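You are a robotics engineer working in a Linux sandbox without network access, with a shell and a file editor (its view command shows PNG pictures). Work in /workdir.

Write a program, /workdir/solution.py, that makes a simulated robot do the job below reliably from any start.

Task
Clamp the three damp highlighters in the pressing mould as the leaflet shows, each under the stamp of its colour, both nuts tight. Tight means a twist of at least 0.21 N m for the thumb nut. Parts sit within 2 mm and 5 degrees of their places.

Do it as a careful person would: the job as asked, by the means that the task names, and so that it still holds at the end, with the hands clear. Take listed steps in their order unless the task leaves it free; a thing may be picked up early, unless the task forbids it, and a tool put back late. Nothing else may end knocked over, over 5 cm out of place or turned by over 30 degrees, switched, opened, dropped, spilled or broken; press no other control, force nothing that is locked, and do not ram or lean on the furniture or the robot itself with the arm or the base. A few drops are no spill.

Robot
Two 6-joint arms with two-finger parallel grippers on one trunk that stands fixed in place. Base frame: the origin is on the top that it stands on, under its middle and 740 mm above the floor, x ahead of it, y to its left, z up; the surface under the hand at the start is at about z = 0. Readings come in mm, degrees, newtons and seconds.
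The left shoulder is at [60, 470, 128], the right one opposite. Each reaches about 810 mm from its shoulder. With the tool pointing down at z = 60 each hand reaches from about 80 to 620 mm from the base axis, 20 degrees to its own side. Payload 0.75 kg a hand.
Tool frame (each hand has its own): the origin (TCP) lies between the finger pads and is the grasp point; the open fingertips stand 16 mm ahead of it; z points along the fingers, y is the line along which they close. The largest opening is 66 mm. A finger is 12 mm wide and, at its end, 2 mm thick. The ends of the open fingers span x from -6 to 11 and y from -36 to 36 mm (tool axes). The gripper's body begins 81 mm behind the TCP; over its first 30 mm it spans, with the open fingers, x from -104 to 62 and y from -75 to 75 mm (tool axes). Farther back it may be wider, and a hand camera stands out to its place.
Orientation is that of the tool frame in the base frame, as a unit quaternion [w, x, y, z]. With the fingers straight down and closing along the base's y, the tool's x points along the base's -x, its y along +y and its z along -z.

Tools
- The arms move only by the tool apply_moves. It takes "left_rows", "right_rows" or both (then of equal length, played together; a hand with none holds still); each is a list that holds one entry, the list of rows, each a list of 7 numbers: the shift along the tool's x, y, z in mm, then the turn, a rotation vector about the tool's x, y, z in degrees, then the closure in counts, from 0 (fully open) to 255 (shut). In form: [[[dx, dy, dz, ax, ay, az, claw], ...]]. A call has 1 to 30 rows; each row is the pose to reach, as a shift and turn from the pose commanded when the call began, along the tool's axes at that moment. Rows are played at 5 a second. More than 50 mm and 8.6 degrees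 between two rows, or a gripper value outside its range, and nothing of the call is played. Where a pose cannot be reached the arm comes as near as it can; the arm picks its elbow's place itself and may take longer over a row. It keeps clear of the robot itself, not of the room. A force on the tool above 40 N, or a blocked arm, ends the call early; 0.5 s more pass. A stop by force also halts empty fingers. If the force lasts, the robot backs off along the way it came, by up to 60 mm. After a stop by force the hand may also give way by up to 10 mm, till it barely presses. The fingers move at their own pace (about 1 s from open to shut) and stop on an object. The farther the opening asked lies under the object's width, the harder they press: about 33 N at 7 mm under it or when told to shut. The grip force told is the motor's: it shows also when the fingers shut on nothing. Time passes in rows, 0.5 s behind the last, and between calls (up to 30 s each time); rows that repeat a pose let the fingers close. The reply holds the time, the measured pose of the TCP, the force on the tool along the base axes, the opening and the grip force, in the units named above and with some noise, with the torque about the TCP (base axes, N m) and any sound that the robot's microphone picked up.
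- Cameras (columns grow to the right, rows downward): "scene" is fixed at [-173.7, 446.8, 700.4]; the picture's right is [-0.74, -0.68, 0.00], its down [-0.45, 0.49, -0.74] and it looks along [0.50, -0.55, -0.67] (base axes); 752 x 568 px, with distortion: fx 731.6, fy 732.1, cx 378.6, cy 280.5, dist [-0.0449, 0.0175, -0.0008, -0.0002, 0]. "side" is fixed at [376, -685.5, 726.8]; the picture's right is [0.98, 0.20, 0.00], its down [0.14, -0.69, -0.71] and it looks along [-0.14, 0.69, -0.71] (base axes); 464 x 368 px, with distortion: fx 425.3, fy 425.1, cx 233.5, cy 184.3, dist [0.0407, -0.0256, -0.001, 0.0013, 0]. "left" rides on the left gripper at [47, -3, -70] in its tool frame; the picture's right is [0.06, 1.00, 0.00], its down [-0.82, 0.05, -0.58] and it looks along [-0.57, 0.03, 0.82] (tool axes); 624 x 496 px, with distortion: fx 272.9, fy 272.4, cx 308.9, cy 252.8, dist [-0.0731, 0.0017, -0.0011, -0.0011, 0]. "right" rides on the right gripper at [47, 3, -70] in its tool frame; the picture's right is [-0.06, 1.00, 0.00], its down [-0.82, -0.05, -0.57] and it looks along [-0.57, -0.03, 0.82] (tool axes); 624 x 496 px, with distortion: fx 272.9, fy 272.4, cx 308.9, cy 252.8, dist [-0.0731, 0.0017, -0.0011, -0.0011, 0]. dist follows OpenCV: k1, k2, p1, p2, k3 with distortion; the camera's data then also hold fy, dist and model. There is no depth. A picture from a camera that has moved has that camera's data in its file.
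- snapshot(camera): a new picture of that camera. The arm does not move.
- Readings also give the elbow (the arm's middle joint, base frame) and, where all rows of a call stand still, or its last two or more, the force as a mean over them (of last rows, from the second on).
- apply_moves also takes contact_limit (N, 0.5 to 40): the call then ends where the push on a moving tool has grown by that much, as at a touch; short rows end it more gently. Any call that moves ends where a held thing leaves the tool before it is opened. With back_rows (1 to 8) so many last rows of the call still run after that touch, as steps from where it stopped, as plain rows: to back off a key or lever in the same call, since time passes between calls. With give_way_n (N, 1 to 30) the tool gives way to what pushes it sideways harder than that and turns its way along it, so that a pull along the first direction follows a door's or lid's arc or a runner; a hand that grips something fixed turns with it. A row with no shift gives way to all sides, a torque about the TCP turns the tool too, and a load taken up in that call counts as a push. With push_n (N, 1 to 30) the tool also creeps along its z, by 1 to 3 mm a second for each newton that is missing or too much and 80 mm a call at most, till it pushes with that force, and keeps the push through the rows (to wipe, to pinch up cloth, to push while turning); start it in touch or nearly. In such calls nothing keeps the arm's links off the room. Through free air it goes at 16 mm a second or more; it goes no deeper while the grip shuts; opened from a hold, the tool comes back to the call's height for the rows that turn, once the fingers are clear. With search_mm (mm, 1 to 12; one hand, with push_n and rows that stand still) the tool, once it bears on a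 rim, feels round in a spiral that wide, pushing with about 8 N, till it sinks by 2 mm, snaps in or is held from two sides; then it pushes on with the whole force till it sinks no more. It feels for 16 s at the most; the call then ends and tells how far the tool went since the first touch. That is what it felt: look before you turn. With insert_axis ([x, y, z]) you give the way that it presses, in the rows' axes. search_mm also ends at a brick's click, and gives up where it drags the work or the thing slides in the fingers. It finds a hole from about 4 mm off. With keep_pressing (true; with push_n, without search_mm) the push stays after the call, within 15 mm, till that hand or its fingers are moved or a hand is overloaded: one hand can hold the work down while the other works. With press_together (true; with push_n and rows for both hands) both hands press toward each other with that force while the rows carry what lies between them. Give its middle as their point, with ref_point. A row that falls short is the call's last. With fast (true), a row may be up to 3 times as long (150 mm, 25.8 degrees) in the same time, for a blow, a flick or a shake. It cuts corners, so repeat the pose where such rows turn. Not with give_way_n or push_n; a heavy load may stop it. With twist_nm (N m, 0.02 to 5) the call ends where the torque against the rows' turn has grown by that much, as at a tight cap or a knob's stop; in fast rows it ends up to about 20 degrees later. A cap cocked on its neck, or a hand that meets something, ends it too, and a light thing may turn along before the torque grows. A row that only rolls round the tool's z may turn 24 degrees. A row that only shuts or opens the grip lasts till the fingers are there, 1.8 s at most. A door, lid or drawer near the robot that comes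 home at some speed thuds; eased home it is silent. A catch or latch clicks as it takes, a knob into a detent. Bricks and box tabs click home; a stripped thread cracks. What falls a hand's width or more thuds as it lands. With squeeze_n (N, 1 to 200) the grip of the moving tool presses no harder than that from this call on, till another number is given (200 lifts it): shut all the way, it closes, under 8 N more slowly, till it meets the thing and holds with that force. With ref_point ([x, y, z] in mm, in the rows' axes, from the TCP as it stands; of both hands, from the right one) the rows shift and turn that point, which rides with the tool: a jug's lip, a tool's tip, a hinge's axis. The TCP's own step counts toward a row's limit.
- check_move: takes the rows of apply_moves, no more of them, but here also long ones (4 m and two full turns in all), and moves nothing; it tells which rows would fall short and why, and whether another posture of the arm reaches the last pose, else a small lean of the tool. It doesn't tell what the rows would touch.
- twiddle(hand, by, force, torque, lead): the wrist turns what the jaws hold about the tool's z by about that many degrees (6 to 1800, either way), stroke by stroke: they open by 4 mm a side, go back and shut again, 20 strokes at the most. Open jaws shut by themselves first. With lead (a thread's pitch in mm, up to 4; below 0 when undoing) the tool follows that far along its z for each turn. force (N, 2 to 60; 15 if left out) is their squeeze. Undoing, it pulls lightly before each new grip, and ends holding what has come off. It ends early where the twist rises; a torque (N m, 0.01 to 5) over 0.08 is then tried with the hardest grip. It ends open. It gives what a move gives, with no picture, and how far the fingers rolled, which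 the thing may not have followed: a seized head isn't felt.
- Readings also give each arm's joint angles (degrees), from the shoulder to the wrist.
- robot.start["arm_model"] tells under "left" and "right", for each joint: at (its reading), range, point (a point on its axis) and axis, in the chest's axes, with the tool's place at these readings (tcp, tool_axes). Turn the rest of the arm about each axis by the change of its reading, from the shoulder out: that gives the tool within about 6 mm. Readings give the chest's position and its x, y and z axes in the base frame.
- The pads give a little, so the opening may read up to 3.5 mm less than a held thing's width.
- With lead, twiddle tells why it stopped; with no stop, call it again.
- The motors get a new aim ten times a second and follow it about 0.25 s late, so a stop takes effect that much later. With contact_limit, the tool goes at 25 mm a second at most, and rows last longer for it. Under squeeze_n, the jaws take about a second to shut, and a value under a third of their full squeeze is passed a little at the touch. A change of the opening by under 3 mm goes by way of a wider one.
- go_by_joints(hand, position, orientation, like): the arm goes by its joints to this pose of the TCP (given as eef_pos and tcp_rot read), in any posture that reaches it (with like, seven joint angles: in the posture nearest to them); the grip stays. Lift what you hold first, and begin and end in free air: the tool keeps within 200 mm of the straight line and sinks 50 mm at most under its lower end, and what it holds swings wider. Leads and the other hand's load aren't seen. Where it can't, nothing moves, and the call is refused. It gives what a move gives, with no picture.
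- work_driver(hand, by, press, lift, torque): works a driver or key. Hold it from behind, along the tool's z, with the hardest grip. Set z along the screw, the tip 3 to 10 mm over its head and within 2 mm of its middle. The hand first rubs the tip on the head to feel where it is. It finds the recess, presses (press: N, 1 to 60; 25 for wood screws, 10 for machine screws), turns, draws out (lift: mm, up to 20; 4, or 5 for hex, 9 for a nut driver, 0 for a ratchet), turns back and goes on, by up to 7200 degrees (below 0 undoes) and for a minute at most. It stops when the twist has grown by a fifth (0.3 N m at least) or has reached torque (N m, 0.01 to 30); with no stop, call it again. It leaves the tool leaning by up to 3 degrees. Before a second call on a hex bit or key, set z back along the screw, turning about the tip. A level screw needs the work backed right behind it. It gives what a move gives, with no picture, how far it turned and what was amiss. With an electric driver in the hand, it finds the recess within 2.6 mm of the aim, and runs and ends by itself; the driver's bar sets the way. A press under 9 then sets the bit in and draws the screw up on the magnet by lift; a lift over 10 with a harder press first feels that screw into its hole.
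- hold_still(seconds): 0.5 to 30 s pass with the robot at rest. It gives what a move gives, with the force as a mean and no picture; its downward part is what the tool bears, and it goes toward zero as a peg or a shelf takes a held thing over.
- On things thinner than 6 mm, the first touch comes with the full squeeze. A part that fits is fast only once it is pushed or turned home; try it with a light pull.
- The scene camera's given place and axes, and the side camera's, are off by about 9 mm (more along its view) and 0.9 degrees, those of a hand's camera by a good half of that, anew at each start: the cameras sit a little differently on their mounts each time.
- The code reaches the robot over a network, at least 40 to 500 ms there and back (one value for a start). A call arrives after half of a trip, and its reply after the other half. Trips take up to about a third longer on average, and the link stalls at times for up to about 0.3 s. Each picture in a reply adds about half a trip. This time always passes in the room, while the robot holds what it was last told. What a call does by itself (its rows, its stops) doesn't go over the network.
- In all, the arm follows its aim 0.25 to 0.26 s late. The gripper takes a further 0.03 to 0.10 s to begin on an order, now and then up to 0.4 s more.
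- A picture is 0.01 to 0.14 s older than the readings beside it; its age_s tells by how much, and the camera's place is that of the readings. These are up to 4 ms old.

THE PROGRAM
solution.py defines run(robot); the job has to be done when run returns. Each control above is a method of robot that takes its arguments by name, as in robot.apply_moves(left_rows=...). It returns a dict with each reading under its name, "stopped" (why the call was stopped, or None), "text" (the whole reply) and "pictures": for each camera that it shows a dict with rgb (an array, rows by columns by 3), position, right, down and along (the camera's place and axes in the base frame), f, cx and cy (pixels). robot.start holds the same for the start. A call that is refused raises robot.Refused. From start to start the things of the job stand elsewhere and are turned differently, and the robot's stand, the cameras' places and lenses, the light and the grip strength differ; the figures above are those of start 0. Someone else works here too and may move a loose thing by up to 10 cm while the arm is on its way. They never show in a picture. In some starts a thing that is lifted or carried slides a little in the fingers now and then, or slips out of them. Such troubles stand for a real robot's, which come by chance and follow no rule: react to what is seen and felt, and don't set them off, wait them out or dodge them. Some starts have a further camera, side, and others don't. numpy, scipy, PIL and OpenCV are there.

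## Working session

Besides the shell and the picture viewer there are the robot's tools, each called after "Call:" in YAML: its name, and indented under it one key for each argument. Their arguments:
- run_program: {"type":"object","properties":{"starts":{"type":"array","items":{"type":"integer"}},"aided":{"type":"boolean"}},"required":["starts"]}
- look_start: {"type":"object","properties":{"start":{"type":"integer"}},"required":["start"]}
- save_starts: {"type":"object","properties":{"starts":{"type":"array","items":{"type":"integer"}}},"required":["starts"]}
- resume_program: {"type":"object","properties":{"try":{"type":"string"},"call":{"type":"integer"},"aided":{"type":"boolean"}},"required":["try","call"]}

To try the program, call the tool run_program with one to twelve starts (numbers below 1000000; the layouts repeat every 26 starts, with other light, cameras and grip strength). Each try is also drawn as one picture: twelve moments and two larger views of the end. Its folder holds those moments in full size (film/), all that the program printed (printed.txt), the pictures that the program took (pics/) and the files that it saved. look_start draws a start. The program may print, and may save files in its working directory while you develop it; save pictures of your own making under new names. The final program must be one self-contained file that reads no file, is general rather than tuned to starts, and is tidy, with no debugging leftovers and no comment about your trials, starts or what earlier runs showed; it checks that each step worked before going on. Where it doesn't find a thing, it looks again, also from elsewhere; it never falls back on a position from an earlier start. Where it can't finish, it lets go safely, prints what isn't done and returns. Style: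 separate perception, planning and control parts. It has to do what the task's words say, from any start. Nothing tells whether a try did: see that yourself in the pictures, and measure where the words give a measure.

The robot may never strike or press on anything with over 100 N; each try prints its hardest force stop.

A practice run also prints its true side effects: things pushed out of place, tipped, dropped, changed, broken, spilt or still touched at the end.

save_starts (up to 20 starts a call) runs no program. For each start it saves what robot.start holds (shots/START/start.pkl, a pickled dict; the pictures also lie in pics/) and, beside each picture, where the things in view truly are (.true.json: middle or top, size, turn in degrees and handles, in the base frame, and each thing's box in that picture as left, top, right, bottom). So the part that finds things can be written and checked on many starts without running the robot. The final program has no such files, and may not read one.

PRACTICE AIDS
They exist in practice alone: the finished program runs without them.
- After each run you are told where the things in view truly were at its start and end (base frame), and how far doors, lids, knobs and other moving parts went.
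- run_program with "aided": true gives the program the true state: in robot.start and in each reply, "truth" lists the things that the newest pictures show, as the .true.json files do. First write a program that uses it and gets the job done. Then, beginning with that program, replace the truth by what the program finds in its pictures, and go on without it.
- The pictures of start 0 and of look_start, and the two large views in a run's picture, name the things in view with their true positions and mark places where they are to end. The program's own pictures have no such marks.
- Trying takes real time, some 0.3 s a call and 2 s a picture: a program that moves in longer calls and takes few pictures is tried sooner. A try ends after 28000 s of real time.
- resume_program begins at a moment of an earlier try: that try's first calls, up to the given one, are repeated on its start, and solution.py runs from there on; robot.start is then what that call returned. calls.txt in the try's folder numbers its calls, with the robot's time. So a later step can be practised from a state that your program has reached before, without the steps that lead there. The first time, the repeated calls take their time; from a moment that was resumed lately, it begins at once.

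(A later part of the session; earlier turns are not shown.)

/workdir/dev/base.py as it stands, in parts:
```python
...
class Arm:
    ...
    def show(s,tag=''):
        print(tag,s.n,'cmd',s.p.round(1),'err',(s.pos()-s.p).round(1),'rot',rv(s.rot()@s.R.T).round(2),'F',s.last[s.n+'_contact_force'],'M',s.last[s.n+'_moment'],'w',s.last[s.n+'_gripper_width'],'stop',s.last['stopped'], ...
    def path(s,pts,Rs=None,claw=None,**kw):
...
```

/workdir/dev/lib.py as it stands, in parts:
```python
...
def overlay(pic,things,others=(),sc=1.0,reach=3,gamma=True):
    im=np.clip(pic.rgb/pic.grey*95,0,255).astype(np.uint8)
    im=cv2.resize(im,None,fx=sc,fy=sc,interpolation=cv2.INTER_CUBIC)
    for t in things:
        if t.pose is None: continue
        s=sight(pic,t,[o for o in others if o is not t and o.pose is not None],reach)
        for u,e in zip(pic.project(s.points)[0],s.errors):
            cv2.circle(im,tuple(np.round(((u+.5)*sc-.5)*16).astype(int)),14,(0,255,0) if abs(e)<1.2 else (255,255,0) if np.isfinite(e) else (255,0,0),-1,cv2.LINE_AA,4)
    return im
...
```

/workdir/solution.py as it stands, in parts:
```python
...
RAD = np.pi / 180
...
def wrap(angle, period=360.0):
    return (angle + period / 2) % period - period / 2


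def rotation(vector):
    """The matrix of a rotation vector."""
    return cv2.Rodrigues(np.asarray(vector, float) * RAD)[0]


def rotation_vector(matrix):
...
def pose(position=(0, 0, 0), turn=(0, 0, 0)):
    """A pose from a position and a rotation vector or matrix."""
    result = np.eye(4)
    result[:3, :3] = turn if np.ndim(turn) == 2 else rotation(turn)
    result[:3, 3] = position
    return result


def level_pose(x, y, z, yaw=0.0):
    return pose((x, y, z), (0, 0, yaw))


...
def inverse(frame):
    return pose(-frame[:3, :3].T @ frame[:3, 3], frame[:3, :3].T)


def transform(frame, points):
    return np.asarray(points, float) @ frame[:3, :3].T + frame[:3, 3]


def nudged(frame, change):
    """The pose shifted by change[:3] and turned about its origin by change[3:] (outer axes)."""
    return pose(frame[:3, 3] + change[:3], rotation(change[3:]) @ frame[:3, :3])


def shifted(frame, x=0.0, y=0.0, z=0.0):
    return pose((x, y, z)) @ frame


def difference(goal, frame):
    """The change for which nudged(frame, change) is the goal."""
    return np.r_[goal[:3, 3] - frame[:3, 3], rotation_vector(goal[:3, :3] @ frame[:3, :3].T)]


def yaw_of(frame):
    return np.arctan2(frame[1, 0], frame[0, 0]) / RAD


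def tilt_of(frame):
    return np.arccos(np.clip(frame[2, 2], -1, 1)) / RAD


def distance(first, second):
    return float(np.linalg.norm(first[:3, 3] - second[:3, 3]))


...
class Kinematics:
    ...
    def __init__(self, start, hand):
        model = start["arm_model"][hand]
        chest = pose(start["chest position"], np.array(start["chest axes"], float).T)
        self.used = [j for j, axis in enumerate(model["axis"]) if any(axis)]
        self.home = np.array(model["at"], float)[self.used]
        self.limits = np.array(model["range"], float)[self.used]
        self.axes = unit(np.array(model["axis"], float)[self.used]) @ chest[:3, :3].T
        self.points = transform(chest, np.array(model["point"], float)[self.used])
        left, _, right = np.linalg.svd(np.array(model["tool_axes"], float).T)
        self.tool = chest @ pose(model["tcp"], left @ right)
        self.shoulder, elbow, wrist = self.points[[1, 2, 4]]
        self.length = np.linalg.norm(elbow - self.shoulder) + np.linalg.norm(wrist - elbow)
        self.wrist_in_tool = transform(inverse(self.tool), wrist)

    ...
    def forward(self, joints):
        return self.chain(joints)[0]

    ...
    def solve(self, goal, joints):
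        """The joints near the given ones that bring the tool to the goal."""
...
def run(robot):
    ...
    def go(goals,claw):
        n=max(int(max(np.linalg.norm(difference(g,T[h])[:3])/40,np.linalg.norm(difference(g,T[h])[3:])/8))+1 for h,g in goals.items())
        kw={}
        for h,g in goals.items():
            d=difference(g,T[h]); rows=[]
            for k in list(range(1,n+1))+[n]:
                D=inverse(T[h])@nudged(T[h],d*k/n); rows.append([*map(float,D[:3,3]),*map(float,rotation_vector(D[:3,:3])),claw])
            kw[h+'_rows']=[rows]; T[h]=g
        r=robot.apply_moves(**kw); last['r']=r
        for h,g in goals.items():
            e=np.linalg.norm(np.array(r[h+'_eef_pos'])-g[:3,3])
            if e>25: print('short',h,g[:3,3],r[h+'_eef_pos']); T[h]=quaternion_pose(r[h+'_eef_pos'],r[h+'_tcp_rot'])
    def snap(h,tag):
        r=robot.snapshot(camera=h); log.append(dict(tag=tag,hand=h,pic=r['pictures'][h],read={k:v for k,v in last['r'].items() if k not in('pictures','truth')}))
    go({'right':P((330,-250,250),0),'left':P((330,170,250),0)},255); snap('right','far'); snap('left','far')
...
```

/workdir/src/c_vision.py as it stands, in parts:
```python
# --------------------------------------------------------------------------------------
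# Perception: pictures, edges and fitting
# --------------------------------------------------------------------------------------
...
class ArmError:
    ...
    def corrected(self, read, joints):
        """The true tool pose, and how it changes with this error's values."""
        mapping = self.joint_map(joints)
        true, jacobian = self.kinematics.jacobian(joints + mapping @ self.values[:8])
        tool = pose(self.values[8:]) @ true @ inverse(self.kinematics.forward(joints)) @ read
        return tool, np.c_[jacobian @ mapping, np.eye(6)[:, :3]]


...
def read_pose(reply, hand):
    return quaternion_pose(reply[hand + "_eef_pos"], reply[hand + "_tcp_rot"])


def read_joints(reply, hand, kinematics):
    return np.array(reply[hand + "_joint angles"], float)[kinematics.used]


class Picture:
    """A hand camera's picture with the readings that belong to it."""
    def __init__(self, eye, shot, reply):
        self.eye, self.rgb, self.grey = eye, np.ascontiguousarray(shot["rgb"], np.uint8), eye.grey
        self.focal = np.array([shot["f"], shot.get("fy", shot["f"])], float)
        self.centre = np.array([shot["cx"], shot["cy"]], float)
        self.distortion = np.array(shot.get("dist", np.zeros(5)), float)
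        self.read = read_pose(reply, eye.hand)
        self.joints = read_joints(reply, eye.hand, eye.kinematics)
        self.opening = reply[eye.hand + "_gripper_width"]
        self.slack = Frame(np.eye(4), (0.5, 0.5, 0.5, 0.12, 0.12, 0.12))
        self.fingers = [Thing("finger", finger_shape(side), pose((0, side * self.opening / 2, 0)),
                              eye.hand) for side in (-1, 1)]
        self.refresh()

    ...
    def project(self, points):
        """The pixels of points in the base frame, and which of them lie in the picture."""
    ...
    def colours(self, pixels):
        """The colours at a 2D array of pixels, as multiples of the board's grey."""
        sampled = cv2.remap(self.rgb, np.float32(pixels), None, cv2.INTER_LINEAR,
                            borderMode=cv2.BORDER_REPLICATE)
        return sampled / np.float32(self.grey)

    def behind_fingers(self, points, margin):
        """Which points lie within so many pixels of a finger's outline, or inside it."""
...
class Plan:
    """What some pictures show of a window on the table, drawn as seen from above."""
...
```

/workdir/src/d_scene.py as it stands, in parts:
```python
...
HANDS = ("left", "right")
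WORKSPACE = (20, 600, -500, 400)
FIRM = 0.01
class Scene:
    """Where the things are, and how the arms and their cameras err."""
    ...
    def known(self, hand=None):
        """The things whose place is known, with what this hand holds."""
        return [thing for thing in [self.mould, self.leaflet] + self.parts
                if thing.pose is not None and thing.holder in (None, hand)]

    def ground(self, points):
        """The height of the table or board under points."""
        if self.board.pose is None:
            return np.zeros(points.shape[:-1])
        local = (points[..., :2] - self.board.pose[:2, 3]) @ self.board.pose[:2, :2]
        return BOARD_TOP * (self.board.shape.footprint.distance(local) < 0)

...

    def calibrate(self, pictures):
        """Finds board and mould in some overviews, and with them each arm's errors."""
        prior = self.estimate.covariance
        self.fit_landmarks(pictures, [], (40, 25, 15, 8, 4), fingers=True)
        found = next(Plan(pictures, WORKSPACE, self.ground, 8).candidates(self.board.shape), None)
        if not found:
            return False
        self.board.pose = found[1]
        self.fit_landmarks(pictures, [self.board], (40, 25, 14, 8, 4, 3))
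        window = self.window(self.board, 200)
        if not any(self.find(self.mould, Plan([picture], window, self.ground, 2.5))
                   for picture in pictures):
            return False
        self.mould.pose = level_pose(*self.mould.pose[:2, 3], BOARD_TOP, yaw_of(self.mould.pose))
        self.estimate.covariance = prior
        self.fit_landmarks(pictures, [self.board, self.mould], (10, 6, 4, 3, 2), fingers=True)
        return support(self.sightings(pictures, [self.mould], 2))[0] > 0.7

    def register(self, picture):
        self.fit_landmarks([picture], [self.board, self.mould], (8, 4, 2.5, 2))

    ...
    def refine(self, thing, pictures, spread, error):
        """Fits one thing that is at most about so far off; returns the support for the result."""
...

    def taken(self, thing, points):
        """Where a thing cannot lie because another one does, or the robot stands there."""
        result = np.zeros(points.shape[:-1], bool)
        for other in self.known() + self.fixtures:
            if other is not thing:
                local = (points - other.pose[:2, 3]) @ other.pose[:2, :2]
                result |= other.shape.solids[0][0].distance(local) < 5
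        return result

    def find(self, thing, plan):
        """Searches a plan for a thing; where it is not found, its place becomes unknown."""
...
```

```bash
cd /workdir && cat > src/e_plan.py <<'EOF'

# --------------------------------------------------------------------------------------
# Planning
# --------------------------------------------------------------------------------------

DOWN = np.diag([-1.0, 1.0, -1.0])


class Setback(Exception):
    """A step did not work; the part is looked for and tried again."""


class Failure(Exception):
    """The job cannot be finished."""


@dataclass(frozen=True)
class Handling:
    """How a kind of part is held."""
    width: float          # between the pads
    opening: float        # on the way down
    tip_height: float     # of the fingertips over the part's underside
    squeeze: float
    turns: tuple          # of the tool about the part's axis
    leans: tuple          # of the tool about its closing line
    pad_x: float = 3.0    # where the part's axis lies across the pads


ANY_TURN = tuple(range(0, 360, 15))
PAN_GRIP = Handling(44, 58, 3.2, 14, ANY_TURN, (0, -8, 8))
PLATE_GRIP = Handling(56, 66, 2.5, 30, (0, 180), (0, -7, 7, -14, 14, -21, 21))
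STAMP_GRIP = Handling(20, 40, 14, 25, ANY_TURN, (0, -8, 8, -16, 16))
BAR_GRIP = Handling(26, 44, 2.5, 30, (0, 180), (0, -7, 7, -14, 14, -21, 21))
NUT_GRIP = Handling(30, 46, 3.5, 25, ANY_TURN, (0,), 0.0)


@dataclass
class Step:
    """One part and its seat in the mould's frame; it first meets the mould entry above it."""
    part: Thing
    handling: Handling
    seat: np.ndarray
    entry: float


def assembly_steps(scene):
    powder = POCKET_FLOOR + 8
    steps = [Step(scene.pans[colour], PAN_GRIP, pose((x, 0, POCKET_FLOOR)),
                  MOULD_TOP - POCKET_FLOOR) for colour, x in POCKETS.items()]
    steps += [Step(scene.plate, PLATE_GRIP, pose((0, 0, MOULD_TOP)), STUD_TOP - MOULD_TOP)]
    steps += [Step(scene.stamps[colour], STAMP_GRIP, pose((x, 0, powder)), MOULD_TOP + 12 - powder)
              for colour, x in POCKETS.items()]
    steps += [Step(scene.bar, BAR_GRIP, pose((0, 0, powder + 32)), STUD_TOP - powder - 32)]
    return steps + [Step(nut, NUT_GRIP, pose((x, 0, STUD_TOP)), 0)
                    for nut, x in zip(scene.nuts, STUDS)]


def tool_pose(x, y, z, yaw=0.0, lean=0.0):
    """The fingers point down; at yaw 0 the camera is on the robot's side and looks ahead."""
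    return pose((x, y, z), rotation((0, 0, yaw)) @ rotation((0, lean, 0)) @ DOWN)


def grip_of(handling, lean):
    """The tool's pose in the frame of the part that it holds."""
    return tool_pose(0, 0, handling.tip_height, 0, lean) @ pose((-handling.pad_x, 0, -FINGERTIP[2]))


def gripper_points(opening):
    def slab(xs, ys, z, count):
        grid = np.meshgrid(np.linspace(*xs, count[0]), np.linspace(*ys, count[1]), [z])
        return np.stack(grid, -1).reshape(-1, 3)

    finger = np.vstack([slab((-1 - 0.33 * back, 9.5 + 0.26 * back),
                             (opening / 2, opening / 2 + 2 + 0.45 * back), 16 - back, (4, 2))
                        for back in (0, 7, 15, 25, 37, 50, 65, 80)])
    return np.vstack([finger, finger * (1, -1, 1), slab((-28, 28), (-75, 75), -81, (4, 9)),
                      slab((-104, -45), (-22, 22), -81, (4, 3)),
                      slab((36, 68), (-22, 22), -55, (3, 3)),
                      slab((-104, 62), (-25, 25), -130, (6, 2)),
                      slab((-45, 45), (-45, 45), -200, (3, 3))])


class Planner:
    """Chooses hands, grips, free spots and ways that keep clear of what is known."""

    def __init__(self, scene):
        self.scene = scene

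    def clearance(self, points, ignored=None):
        """The least distance from the things, for each set of points."""
        result = np.full(len(points), 60.0)
        for thing in self.scene.known() + self.scene.fixtures:
            if thing is not ignored:
                local = transform(inverse(thing.pose), points)
                for area, _, high in thing.shape.solids:
                    low = local[..., 2] < high + 60
                    away = np.full(low.shape, 60.0)
                    away[low] = np.hypot(np.maximum(area.distance(local[low]), 0),
                                         np.maximum(local[low][:, 2] - high, 0))
                    result = np.minimum(result, away.min(1))
        return result

    def bearing(self, hand, position):
        x, y = position[:2] - self.scene.eyes[hand].kinematics.shoulder[:2]
        return np.arctan2(y, x) / RAD

    def twist(self, hand, tool):
        """About how far the wrist is rolled from its middle."""
        heading = np.arctan2(tool[1, 1], tool[0, 1]) / RAD - 90
        return wrap(heading - self.bearing(hand, tool[:3, 3]))

    def spare_reach(self, hand, tool):
        return self.scene.eyes[hand].kinematics.spare_reach(tool)

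    def within_reach(self, hand, tool):
        """The pose, drawn toward the shoulder if the arm is too short for it."""
        inward = -rotation((0, 0, self.bearing(hand, tool[:3, 3])))[:, 0]
        while self.spare_reach(hand, tool) < 14 and tool[2, 3] < 400:
            tool = shifted(tool, *3 * inward)
        return tool

    def best_turn(self, hand, frame, grip, step, opening, rise):
        """The cheapest of the part's equal poses at a frame, for this hand and grip."""
        frames = [frame @ pose(turn=(0, 0, turn)) for turn in step.handling.turns]
        tools = [frame @ grip for frame in frames]
        reach = np.array([self.spare_reach(hand, shifted(tool, z=rise)) for tool in tools])
        twist = np.abs([self.twist(hand, tool) for tool in tools])
        if reach.max() < 12:
            return np.inf, None
        points = gripper_points(opening)
        room = self.clearance(np.array([transform(tool, points) for tool in tools]), step.part)
        costs = (np.maximum(16 - room, 0) ** 2 / 10 + np.maximum(40 - reach, 0) ** 2 / 100
                 + (twist / 90) ** 2 + 100 * (room < 1))
        costs[(reach < 12) | (twist > 162)] = np.inf
        return costs.min(), frames[costs.argmin()]

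    def transfer(self, step, source, goal, rise, hands=HANDS):
        """The cheapest way to take the part between two frames: cost, hand, grip, part's frame."""
        options = [(np.inf, None, None, None)]
        for hand, lean in itertools.product(hands, step.handling.leans):
            grip = grip_of(step.handling, lean)
            taking, frame = self.best_turn(hand, source, grip, step, step.handling.opening, 35)
            if np.isfinite(taking):
                leaving = self.best_turn(hand, goal, grip, step, step.handling.width + 8, rise)[0]
                options.append((taking + leaving + 0.45 * abs(lean), hand, grip, frame))
        return min(options, key=lambda option: option[0])

    def free_spots(self, part, count=6):
        """Level places on the board with room round the part, nearest to the mould first."""
        board, mould = self.scene.board, self.scene.mould
        outline = part.shape.footprint.outline(8.0)[0]
        outline = np.vstack([np.c_[outline * scale, np.zeros(len(outline))] for scale in (1, 0.5)])
        spots = [level_pose(*transform(board.pose, (x, y, 0))[:2], BOARD_TOP, yaw_of(mould.pose))
                 for x in range(-240, 241, 20) for y in range(-110, 111, 10)]
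        points = np.array([transform(spot, outline) for spot in spots])
        inside = board.shape.footprint.distance(transform(inverse(board.pose), points)).max(1)
        room = self.clearance(points, part)
        costs = [distance(spot, mould.pose) + 0.5 * spot[0, 3] - 3 * min(free, 30)
                 for spot, free in zip(spots, room)]
        chosen = []
        for index in np.argsort(costs):
            if room[index] > 8 and inside[index] < -4 and len(chosen) < count:
                if all(distance(spots[index], other) > 35 for other in chosen):
                    chosen.append(spots[index])
        return chosen

    def between(self, hand, start, goal, shares):
        """Poses on the straight way between two; the wrist rolls the way that it can."""
        twists = np.array([self.twist(hand, tool) for tool in (start, goal)])
        first, last = (rotation((0, 0, -twist - self.bearing(hand, tool[:3, 3]))) @ tool[:3, :3]
                       for twist, tool in zip(twists, (start, goal)))
        tipping, result = rotation_vector(last @ first.T), []
        for share in shares:
            position = start[:3, 3] + share * (goal[:3, 3] - start[:3, 3])
            yaw = self.bearing(hand, position) + twists @ (1 - share, share)
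            result.append(pose(position, rotation((0, 0, yaw)) @ rotation(share * tipping) @ first))
        return result

    def route(self, hand, start, goal, opening, held=None):
        """The corners of the lowest clear way; a carried part stays near the table."""
        body = gripper_points(opening)
        if held:
            outline = held.shape.footprint.outline(7.0)[0]
            outline = np.vstack([outline, outline * (1, 0.4)])
            body = np.vstack([body, transform(held.pose, np.c_[outline, np.zeros(len(outline))])])
        mould = self.scene.mould.pose
        detours = [[]]
        if held and mould is not None:
            along = [transform(inverse(mould), tool[:3, 3])[0] for tool in (start, goal)]
            for side in (-75, 75):
                spots = [transform(mould, (x, side, 0)) for x in along]
                detours += [spots[1:], spots]
        margin = 13 if held else 22
        for height in max(start[2, 3], goal[2, 3]) + np.array([0, 8, 16, 28, 42, 60, 80, 110, 150]):
            for detour in detours:
                shares = np.linspace(0, 1, len(detour) + 2)
                corners = self.between(hand, start, goal, shares)
                for corner, spot in zip(corners[1:], detour):
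                    corner[:2, 3] = spot[:2]
                for corner in corners:
                    corner[2, 3] = height
                corners = [start] + [self.within_reach(hand, tool) for tool in corners] + [goal]
                if self.is_clear(hand, corners, body, margin):
                    return corners
        raise Setback("there is no clear way for the " + hand + " hand")

    def is_clear(self, hand, corners, body, margin):
        tools = []
        for start, goal in zip(corners, corners[1:]):
            length = distance(start, goal) + 1.5 * abs(self.twist(hand, goal) - self.twist(hand, start))
            tools += self.between(hand, start, goal, np.linspace(0, 1, 2 + int(length / 14)))
        points = np.array([transform(tool, body) for tool in tools])
        swept = [np.linalg.norm(points[..., :2] - points[end, :, :2], axis=-1).max(1)
                 for end in (0, -1)]
        room = np.minimum(self.clearance(points), (points[..., 2] - self.scene.ground(points)).min(1))
        return bool((np.maximum(room, 0) >= np.minimum(margin, 0.6 * np.minimum(*swept)) - 0.5).all())
EOF
cat > src/f_control.py <<'EOF'

# --------------------------------------------------------------------------------------
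# Control
# --------------------------------------------------------------------------------------

FULL_OPENING = 66.0
JOINT_PLAY = np.array([0.12, 1.15, 0.38, 0.15, 0.3, 0.15])   # half the width of each joint's friction


class Link:
    """The robot and its newest readings."""

    def __init__(self, robot):
        self.robot, self.reply = robot, robot.start

    def call(self, name, **arguments):
        self.reply = getattr(self.robot, name)(**arguments)
        return self.reply


class Arm:
    """Brings a hand to true poses, leading each joint by as much as its friction holds it back."""

    def __init__(self, link, eye, planner):
        self.link, self.eye, self.planner = link, eye, planner
        self.hand, self.kinematics = eye.hand, eye.kinematics
        self.command = self.joints()
        self.side = np.zeros(6)    # where each joint stands within its play, from -1 to 1
        self.bias = np.zeros(6)    # command less reading in the middle of the play
        self.claw, self.held, self.last_picture = 0.0, None, None

    def opening(self):
        return self.link.reply[self.hand + "_gripper_width"]

    def joints(self):
        reply = self.link.reply
        return self.kinematics.solve(read_pose(reply, self.hand),
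                                     read_joints(reply, self.hand, self.kinematics))

    def tool_at(self, joints):
        """The true pose at these readings; the last picture corrects it nearby."""
        read = self.kinematics.forward(joints)
        tool, picture = self.eye.error.corrected(read, joints)[0], self.last_picture
        if picture is None:
            return tool
        apart = difference(read, picture.read) / (120, 120, 120, 40, 40, 40)
        return nudged(tool, difference(picture.slack.pose, np.eye(4)) * np.exp(-apart @ apart))

    def tool(self):
        return self.tool_at(self.joints())

    def joints_for(self, goal, joints):
        """The readings, near the given ones, at which the tool truly has this pose."""
        for _ in range(2):
            read = self.kinematics.forward(joints)
            joints = self.kinematics.solve(read @ inverse(self.tool_at(joints)) @ goal, joints)
        return joints

    def picture(self):
        shot = self.link.robot.snapshot(camera=self.hand)["pictures"][self.hand]
        self.last_picture = Picture(self.eye, shot, self.link.reply)
        return self.last_picture

    def send(self, commands, **options):
        """Plays joint commands as rows; returns whether all of them were played."""
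        steps = []
        for goal in commands:
            start = steps[-1] if steps else self.command
            change = difference(self.kinematics.forward(goal), self.kinematics.forward(start))
            count = 1 + int(max(np.linalg.norm(change[:3]) / 45, np.linalg.norm(change[3:]) / 8.3))
            steps += list(np.linspace(start, goal, count + 1)[1:])
        for first in range(0, len(steps), 30):
            to_tool = inverse(self.kinematics.forward(self.command))
            moves = [to_tool @ self.kinematics.forward(step) for step in steps[first:first + 30]]
            rows = [[*map(float, move[:3, 3]), *map(float, rotation_vector(move[:3, :3])), self.claw]
                    for move in moves]
            reply = self.link.call("apply_moves", **{self.hand + "_rows": [rows]}, **options)
            self.command = steps[first + len(rows) - 1]
            if reply["stopped"] or "short" in reply["text"]:
                self.forget_command()
                return False
        return True

    def forget_command(self):
        """After a call that ended early, the command is taken to be where the arm stands."""
        self.command, self.side = self.joints(), np.zeros(6)
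        self.bias = np.zeros(6)

    def follow(self, goals, free=True):
        """Goes through true poses, one a row. In free air it learns how far the joints trail."""
        joints = start = self.joints()
        commands, side, run = [], self.side, np.zeros(6)
        for goal in goals:
            change = self.joints_for(goal, joints) - joints
            joints = joints + change
            run = np.where(change * run < 0, 0, run) + change
            side = np.where(np.abs(run) > 0.3 * JOINT_PLAY, np.sign(run), side)
            commands.append(joints + self.bias + side * JOINT_PLAY)
        if not self.send(commands + commands[-1:]):
            return False
        self.side = side
        if free:
            self.bias += 0.8 * (joints - self.joints())
        return True

    def move(self, corners, pace=22.0, free=True):
        """Goes straight from corner to corner, at up to pace mm a row."""
        goals, start = [], self.tool()
        for corner in corners:
            roll = abs(self.planner.twist(self.hand, corner) - self.planner.twist(self.hand, start))
            tip = np.linalg.norm(corner[:3, 2] - start[:3, 2]) / RAD
            rows = max(distance(start, corner) / pace, roll / 7, tip / 4)
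            if rows > 0.05 or corner is corners[-1]:
                shares = np.linspace(0, 1, int(1.15 * rows) + 2)[1:]
                shares -= np.sin(2 * np.pi * shares) / 16
                goals += self.planner.between(self.hand, start, corner, shares)
                start = corner
        return self.follow(goals, free)

    def settle(self, goal, tolerance=0.6, tries=4):
        """Corrects until the fingertips are at the goal."""
        for _ in range(tries):
            error = difference(goal @ pose(FINGERTIP), self.tool() @ pose(FINGERTIP))
            if np.linalg.norm(error * (1, 1, 0.6, 0.7, 0.7, 1.2)) < tolerance * 1.3:
                return True
            self.follow([goal])
        return False

    def travel(self, goal):
        """Goes to a pose by a clear way."""
        route = self.planner.route(self.hand, self.tool(), goal, self.opening(), self.held)
        if not self.move(route[1:], 20.0 if self.held else 32.0) or distance(self.tool(), goal) > 25:
            raise Setback("the " + self.hand + " hand was stopped on its way")

    def set_opening(self, opening, squeeze=None):
        self.claw = float(np.clip(255 * (1 - opening / FULL_OPENING), 0, 255))
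        self.send([self.command] * 2, **({"squeeze_n": squeeze} if squeeze else {}))
EOF
cat > src/g_job.py <<'EOF'

# --------------------------------------------------------------------------------------
# The job
# --------------------------------------------------------------------------------------

OVERVIEWS = {"right": [(340, -260, 250, 0), (300, -110, 170, 80), (170, -250, 250, 0)],
             "left": [(330, 170, 250, 0), (300, 130, 170, -80), (170, 170, 250, 0)]}
PARKED = {"right": (220, -330, 200, 20), "left": (220, 330, 200, -20)}


class Job:
    def __init__(self, robot):
        self.link, self.scene = Link(robot), Scene(robot.start)
        self.planner = Planner(self.scene)
        self.arms = {hand: Arm(self.link, self.scene.eyes[hand], self.planner) for hand in HANDS}
        self.steps = assembly_steps(self.scene)

    def park(self, hand):
        arm, goal = self.arms[hand], tool_pose(*PARKED[hand])
        if distance(arm.tool(), goal) > 30:
            arm.travel(goal)

    def use(self, hand):
        for other in HANDS:
            if other != hand:
                self.park(other)
        return self.arms[hand]

    def look(self, arm):
        picture = arm.picture()
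        self.scene.register(picture)
        return picture

    def survey(self):
        scene, start = self.scene, self.link.reply
        pictures = [Picture(scene.eyes[hand], start["pictures"][hand], start) for hand in HANDS]
        for hand in ("left", "right"):
            arm = self.arms[hand]
            for view in OVERVIEWS[hand]:
                arm.move([tool_pose(*view)], 32.0)
                pictures.append(arm.picture())
            arm.move([tool_pose(*PARKED[hand])], 32.0)
        if not scene.calibrate(pictures):
            raise Failure("the mould was not found")
        coarse = Plan(pictures, WORKSPACE, scene.ground, 4)
        for thing in (scene.leaflet, scene.plate, scene.bar):
            scene.find(thing, coarse)
        fine = Plan(pictures, WORKSPACE, scene.ground, 2)
        for thing in [*scene.pans.values(), *scene.stamps.values(), *scene.nuts]:
            scene.find(thing, fine)

    def choose(self, step):
        """The hand, grip and part's frame for taking the part, and where it is to go next."""
        seat = self.scene.mould.pose @ step.seat
        direct = self.planner.transfer(step, step.part.pose, seat, step.entry + 15)
        if direct[0] < 30 and not self.scene.is_tipped(step.part):
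            return *direct[1:], None
        options = [] if self.scene.is_tipped(step.part) else [(direct[0], *direct[1:], None)]
        for spot in self.planner.free_spots(step.part):
            first = self.planner.transfer(step, step.part.pose, spot, 15)
            second = self.planner.transfer(step, spot, seat, step.entry + 15)
            options.append((first[0] + second[0] + 10, *first[1:], spot))
        best = min(options, key=lambda option: option[0], default=(np.inf,))
        if not np.isfinite(best[0]):
            raise Failure("the " + step.part.name + " is out of reach")
        return best[1:]

    def pick(self, step):
        scene, part, handling = self.scene, step.part, step.handling
        hand, grip, frame, spot = self.choose(step)
        arm = self.use(hand)
        arm.set_opening(handling.opening, 200)
        above = part.shape.height - handling.tip_height
        arm.travel(self.planner.within_reach(hand, shifted(frame @ grip, z=above + 65)))
        pictures = [self.look(arm)]
        if not scene.find(part, Plan(pictures, scene.window(part, 130), scene.ground,
                                     2 if len(part.shape.yaws) == 1 else 4)):
            raise Setback("the " + part.name + " is not where it was")
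        for gap in (14, None):
            frame = self.planner.best_turn(hand, part.pose, grip, step, handling.opening, 35)[1]
            if gap:
                arm.travel(shifted(frame @ grip, *(above + gap) * frame[:3, 2]))
                pictures.append(self.look(arm))
                if scene.relocate(part, pictures) < 0.6:
                    raise Setback("the " + part.name + " has moved")
        goal = frame @ grip
        arm.move([shifted(goal, *(above + 4) * frame[:3, 2])], 8)
        arm.settle(shifted(goal, *(above + 4) * frame[:3, 2]), 0.9, 2)
        arm.move([goal], 6)
        arm.settle(goal, 0.7, 2)
        arm.set_opening(0, handling.squeeze)
        if abs(arm.opening() + 1 - handling.width) > 4:
            arm.set_opening(handling.opening, 200)
            raise Setback("the " + part.name + " was missed")
        part.pose, part.holder, arm.held = inverse(arm.tool()) @ frame, hand, part
        arm.move([shifted(goal, z=14)], 8)
        scene.relocate_held(part, self.look(arm))
        return arm, spot

    def put(self, arm, step, target, entry):
        """Lowers the held part into a frame that target() gives, and lets go of it."""
        scene, part, handling = self.scene, step.part, step.handling
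        frame = self.planner.best_turn(arm.hand, target(), inverse(part.pose), step,
                                       handling.width + 8, entry + 8)[1]
        turn = inverse(target()) @ frame

        def tool(height):
            return shifted(target() @ turn @ inverse(part.pose), z=height)

        arm.travel(tool(entry + 14))
        scene.relocate_held(part, self.look(arm))
        arm.move([tool(entry + 4)], 6)
        scene.relocate_held(part, self.look(arm))
        arm.follow([tool(entry + 2)])
        arm.settle(tool(entry + 2), 0.5, 5)
        arm.move([tool(-5)], 3, free=False)
        self.sunk = difference(arm.tool() @ part.pose, target() @ turn)
        if step.handling is NUT_GRIP and entry == 0:
            self.link.call("twiddle", hand=arm.hand, by=1800, lead=1.25, torque=0.3)
            self.link.call("twiddle", hand=arm.hand, by=1800, lead=1.25, torque=0.3)
            self.link.call("twiddle", hand=arm.hand, by=1800, lead=1.25, torque=0.3)
            arm.forget_command()
        part.pose, part.holder, arm.held = arm.tool() @ part.pose, None, None
        arm.set_opening(handling.width + 8, 200)
        arm.move([shifted(arm.tool(), z=part.shape.height + 35)], 10)
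        scene.relocate(part, [self.look(arm)], (3, 3, 2, 3, 3, 2))

    def install(self, step):
        while True:
            arm, spot = self.pick(step)
            if spot is None:
                return self.put(arm, step, lambda: self.scene.mould.pose @ step.seat, step.entry)
            self.put(arm, step, lambda: spot, 0.1)

    def work(self):
        self.survey()
        for step in self.steps:
            self.install(step)
        for hand in HANDS:
            self.park(hand)


def run(robot):
    Job(robot).work()
EOF
python3 - <<'EOF'
s=open('/workdir/src/d_scene.py').read()
s=s.replace('WORKSPACE = (20, 600, -500, 400)','WORKSPACE = (20, 640, -500, 400)')
s=s.replace('''    def taken(self''','''    def on_edge(self, thing):
        """Whether it lies across the board's edge, where it may be tipped."""
        outline = thing.shape.footprint.outline(5.0)[0]
        points = transform(inverse(self.board.pose) @ thing.pose, np.c_[outline, 0 * outline[:, 0]])
        away = self.board.shape.footprint.distance(points)
        return away.min() < 1 and away.max() > -1

    def is_tipped(self, thing):
        return self.on_edge(thing) and tilt_of(thing.pose) > 5

    def relocate(self, thing, pictures, spread=None):
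        """Fits a thing that is roughly known to close pictures."""
        if spread is None and self.on_edge(thing):
            spread = (5, 5, 4, 10, 10, 4)
        elif spread is None:
            spread, position = (5, 5, 0.6, 0.5, 0.5, 4), thing.pose[:3, 3]
            floor = self.ground(position)
            if abs(position[2] - floor) < 4:
                position = (*position[:2], floor)
            else:
                spread = (5, 5, 4, 0.5, 0.5, 4)
            thing.pose = level_pose(*position, yaw_of(thing.pose))
        return self.refine(thing, pictures, spread, 5)

    def relocate_held(self, thing, picture):
        return self.refine(thing, [picture], (2, 0.5, 1.0, 1.5, 3, 1.5), 5)

    def taken(self''')
s=s.replace('''        window = self.window(self.board, 200)
''','''        self.balance(pictures)
        window = self.window(self.board, 200)
''')
s=s.replace('''    def register(self''','''    def balance(self, pictures):
        """Takes the board's colour in each camera as its grey."""
        grid = np.stack(np.meshgrid(np.arange(-270, 271, 10), np.arange(-130, 131, 10), [BOARD_TOP]), -1)
        points = transform(self.board.pose, grid[:, :, 0])
        for eye in self.eyes.values():
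            own, colours = [picture for picture in pictures if picture.eye is eye], []
            for picture in own:
                pixels, shown = picture.project(points)
                colours.append(picture.colours(pixels)[shown & ~picture.behind_fingers(points, 3.0)])
            eye.grey = eye.grey * np.median(np.vstack(colours), axis=0)

    def register(self''')
open('/workdir/src/d_scene.py','w').write(s)
s=open('/workdir/src/c_vision.py').read()
s=s.replace('self.eye, self.rgb, self.grey = eye, np.ascontiguousarray(shot["rgb"], np.uint8), eye.grey','self.eye, self.rgb = eye, np.ascontiguousarray(shot["rgb"], np.uint8)').replace('np.float32(self.grey)','np.float32(self.eye.grey)')
open('/workdir/src/c_vision.py','w').write(s)
s=open('/workdir/dev/lib.py').read()
s=s.replace('pic.grey','pic.eye.grey')
open('/workdir/dev/lib.py','w').write(s)
EOF
cat > dev/hooks.py <<'EOF'

# ---- development hooks (not part of the final program) ----
import pickle as _pk, time as _tm, traceback as _tb
np.set_printoptions(suppress=True,precision=1,linewidth=220)
cv2.setNumThreads(1)
_D={'truth':{},'job':None,'n':0,'out':[], 'save':True}
def say(*a):
    j=_D['job']; line=f"[{_D['n']} {j.link.reply['time_s'] if j else 0:.0f}s] "+' '.join(f'{x:.2f}' if isinstance(x,(float,np.floating)) else str(x) for x in a)
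    _D['out'].append(line)
    if _D.get('echo'): print(line)
class _Spy:
    def __init__(s,robot): s.r=robot; s.start=robot.start; s.Refused=robot.Refused; s.log=[]
    def __getattr__(s,name):
        def f(**kw):
            _D['n']+=1
            try: r=getattr(s.r,name)(**kw)
            except s.r.Refused as e:
                s.log.append((name,kw,('refused',str(e)))); say('REFUSED',name,e); raise
            c={k:v for k,v in r.items() if k!='pictures'}
            c['pictures']={k:{**p,'rgb':cv2.imencode('.png',p['rgb'])[1]} for k,p in r.get('pictures',{}).items()} if _D['save'] else {}
            s.log.append((name,kw,c))
            if r.get('truth'): _D['truth']=r['truth']
            extra=(r['text'].split('time_s')[0]+' '.join(r['text'].split('chest axes')[-1].split('\n')[1:])).strip() if name!='snapshot' else ''
            if r.get('stopped') or (extra and extra not in _D.setdefault('seen',set())) or name not in('apply_moves','snapshot'):
                say('reply',name,r.get('stopped'),'|',extra[:400]); _D.setdefault('seen',set()).add(extra)
            return r
        return f
def _wrap(cls,name,after):
    if not hasattr(cls,name): return
    old=getattr(cls,name)
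    def new(self,*a,**k):
        r=old(self,*a,**k); after(self,r,*a,**k); return r
    setattr(cls,name,new)
def _p(P): return 'None' if P is None else f"{P[:3,3]} yaw {yaw_of(P):.1f} tilt {P[:2,2]/RAD}"
def _true(t):
    nm=t.name.replace('first ','').replace('second ','')
    L=[x for x in _D['truth'] if nm in x['name'] and 'centre' in x]
    if not L or t.pose is None: return ''
    P=_D['job'].arms[t.holder].tool()@t.pose if t.holder else t.pose
    c=transform(P,(0,0,t.shape.height/2)); x=min(L,key=lambda x:np.linalg.norm(np.array(x['centre'])-c))
    return f"| est-true {c-x['centre']} ttilt {x.get('tilt')} tz {x.get('foot_top_z')}"
def _shot(t,pic,tag):
    if _D.get('draw'): _D['draw'](t,pic,tag)
def _held(t): return pose(turn=DOWN)@t.pose
_wrap(Scene,'find',lambda s,r,t,plan,*a,**k:(say('find',t.name,_p(t.pose),_true(t)),_shot(t,plan.pictures[-1],'find')))
_wrap(Scene,'relocate',lambda s,r,t,pics,*a,**k:(say(' reloc',t.name,r,_p(t.pose),'in mould',(inverse(s.mould.pose)@t.pose)[:3,3],_true(t)),_shot(t,pics[-1],'reloc')))
_wrap(Scene,'relocate_held',lambda s,r,t,pic,*a,**k:(say(' held',t.name,r,_p(_held(t)),'w',pic.opening,_true(t)),_shot(t,pic,'held')))
_wrap(Scene,'calibrate',lambda s,r,*a:say('calib',r,_p(s.mould.pose)))
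_wrap(Job,'choose',lambda s,r,step,*a,**k:say('choose',step.part.name,r[0],'lean',round(tilt_of(r[1]@pose(turn=DOWN))),'spot',None if r[3] is None else r[3][:2,3]))
_wrap(Job,'put',lambda s,r,*a,**k:say(' sunk',getattr(s,'sunk',None)))
_wrap(Arm,'follow',lambda s,r,goals,*a,**k:_D.get('moves') and say('   move',s.hand,len(goals),goals[-1][:3,3],'err',difference(s.tool(),goals[-1]),'F',s.link.reply[s.hand+'_contact_force']))
_oi=Job.__init__
def _ni(self,robot): _oi(self,robot); _D['job']=self
Job.__init__=_ni
_run=run
def run(robot):
    spy=_Spy(robot); t0=_tm.process_time(); _D['moves']=True
    try: _run(spy)
    except Exception: say(_tb.format_exc()); print(_tb.format_exc()[-400:])
    finally:
        say('cpu',_tm.process_time()-t0)
        if _D['save']:
            open('trace.txt','w').write('\n'.join(_D['out'])+'\n'); _pk.dump((robot.start,spy.log),open('log.pkl','wb'))
EOF
cat > build.sh <<'EOF'
#!/bin/bash
cd /workdir
if [ "$1" = final ]; then cat src/*.py > solution.py; else cat src/*.py dev/hooks.py $1 > solution.py; fi
python3 -c "import ast;ast.parse(open('/workdir/solution.py').read())" && wc -l solution.py
EOF
chmod +x build.sh; ./build.sh
```

```text
1485 solution.py
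```

Call:
run_program:
  starts: [0,2]
  aided: true

```text
start 0: the program ran to its end; ended at 134 s after 73 calls; force stops 0; side effects: none; picture: runs/008_start0/film.png
truly, at the start (base frame, mm): damp gold pan middle [380.0, 168.0, 19.0], turned 90.0 degrees; gold stamp middle [409.0, -196.0, 24.0], turned -56.0 degrees; damp rose pan middle [220.0, 168.0, 19.0], turned 90.0 degrees; rose stamp middle [433.0, -296.0, 22.0], turned 137.0 degrees; damp bronze pan middle [300.0, 168.0, 19.0], turned 90.0 degrees; bronze stamp middle [117.0, -206.0, 16.0], turned 38.0 degrees; guide plate middle [400.0, -10.0, 14.0], turned -90.0 degrees; clamp bar middle [195.0, -10.0, 13.0], turned -90.0 degrees; thumb nut middle [103.0, -329.0, 9.0], turned -165.0 degrees; thumb nut middle [308.0, -274.0, 17.0], turned 81.0 degrees; mould base middle [295.0, -10.0, 46.0], turned -90.0 degrees; grey work board middle [300.0, -10.0, 8.0], turned -90.0 degrees; mould leaflet middle [559.0, 52.0, 133.0], turned -89.0 degrees; white wash cloth middle [255.0, -442.0, 19.0]
truly, at the end (base frame, mm): damp gold pan middle [295.0, 42.0, 26.0], turned 75.0 degrees; gold stamp middle [409.0, -196.0, 24.0], turned -56.0 degrees; damp rose pan middle [295.0, -10.0, 26.0], turned 90.0 degrees; rose stamp middle [433.0, -296.0, 22.0], turned 137.0 degrees; damp bronze pan middle [284.0, 172.0, 18.0], turned 87.0 degrees; bronze stamp middle [117.0, -206.0, 16.0], turned 38.0 degrees; guide plate middle [400.0, -10.0, 14.0], turned -90.0 degrees; clamp bar middle [195.0, -10.0, 13.0], turned -90.0 degrees; thumb nut middle [103.0, -329.0, 9.0], turned -165.0 degrees; thumb nut middle [308.0, -274.0, 17.0], turned 81.0 degrees; mould base middle [295.0, -10.0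, 46.0], turned -90.0 degrees; grey work board middle [300.0, -10.0, 8.0], turned -90.0 degrees; white wash cloth middle [255.0, -442.0, 19.0]; mould leaflet middle [559.0, 52.0, 133.0], turned -89.0 degrees; white tray middle [75.0, -662.0, 18.0], turned -90.0 degrees
^^^^^^^^^^^^^^^^^^^^^^^^^^^
  File "solution.py", line 1454, in new
    r=old(self,*a,**k); after(self,r,*a,**k); return r
  File "solution.py", line 1388, in put
    arm.travel(tool(entry + 14))
    ~~~~~~~~~~^^^^^^^^^^^^^^^^^^
  File "solution.py", line 1274, in travel
    raise Setback("the " + self.hand + " hand was stopped on its way")
<run_path>.Setback: the left hand was stopped on its way

start 2: the program ran to its end; ended at 165 s after 93 calls; force stops 2, the hardest at 43 N; side effects: none; picture: runs/008_start2/film.png
truly, at the start (base frame, mm): damp gold pan middle [430.0, 118.0, 19.0], turned 90.0 degrees; gold stamp middle [166.0, -29.0, 16.0], turned 177.0 degrees; damp rose pan middle [270.0, 118.0, 19.0], turned 90.0 degrees; rose stamp middle [359.0, -356.0, 20.0], turned 135.0 degrees; damp bronze pan middle [350.0, 118.0, 19.0], turned 90.0 degrees; bronze stamp middle [325.0, -250.0, 24.0], turned -48.0 degrees; guide plate middle [450.0, -60.0, 14.0], turned -90.0 degrees; clamp bar middle [245.0, -60.0, 13.0], turned -90.0 degrees; thumb nut middle [156.0, -107.0, 9.0], turned 9.0 degrees; thumb nut middle [148.0, -287.0, 9.0], turned -85.0 degrees; mould base middle [345.0, -60.0, 46.0], turned -90.0 degrees; grey work board middle [350.0, -60.0, 8.0], turned -90.0 degrees; mould leaflet middle [605.0, -47.0, 133.0], turned -89.0 degrees; white wash cloth middle [305.0, -492.0, 19.0]
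truly, at the end (base frame, mm): damp gold pan middle [345.0, -8.0, 26.0], turned 75.0 degrees; gold stamp middle [166.0, -29.0, 16.0], turned 177.0 degrees; damp rose pan middle [345.0, -60.0, 26.0], turned 90.0 degrees; rose stamp middle [359.0, -357.0, 20.0], turned 134.0 degrees; damp bronze pan middle [250.0, 99.0, 16.0], turned 76.0 degrees; bronze stamp middle [325.0, -250.0, 24.0], turned -48.0 degrees; guide plate middle [450.0, -60.0, 14.0], turned -90.0 degrees; clamp bar middle [245.0, -60.0, 13.0], turned -90.0 degrees; thumb nut middle [156.0, -107.0, 9.0], turned 9.0 degrees; thumb nut middle [148.0, -287.0, 9.0], turned -85.0 degrees; mould base middle [345.0, -60.0, 46.0], turned -90.0 degrees; grey work board middle [350.0, -60.0, 8.0], turned -90.0 degrees; mould leaflet middle [605.0, -47.0, 133.0], turned -89.0 degrees
y", line 1422, in run
    Job(robot).work()
    ~~~~~~~~~~~~~~~^^
  File "solution.py", line 1416, in work
    self.install(step)
    ~~~~~~~~~~~~^^^^^^
  File "solution.py", line 1408, in install
    arm, spot = self.pick(step)
                ~~~~~~~~~^^^^^^
  File "solution.py", line 1363, in pick
    raise Setback("the " + part.name + " has moved")
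<run_path>.Setback: the bronze pan has moved
```

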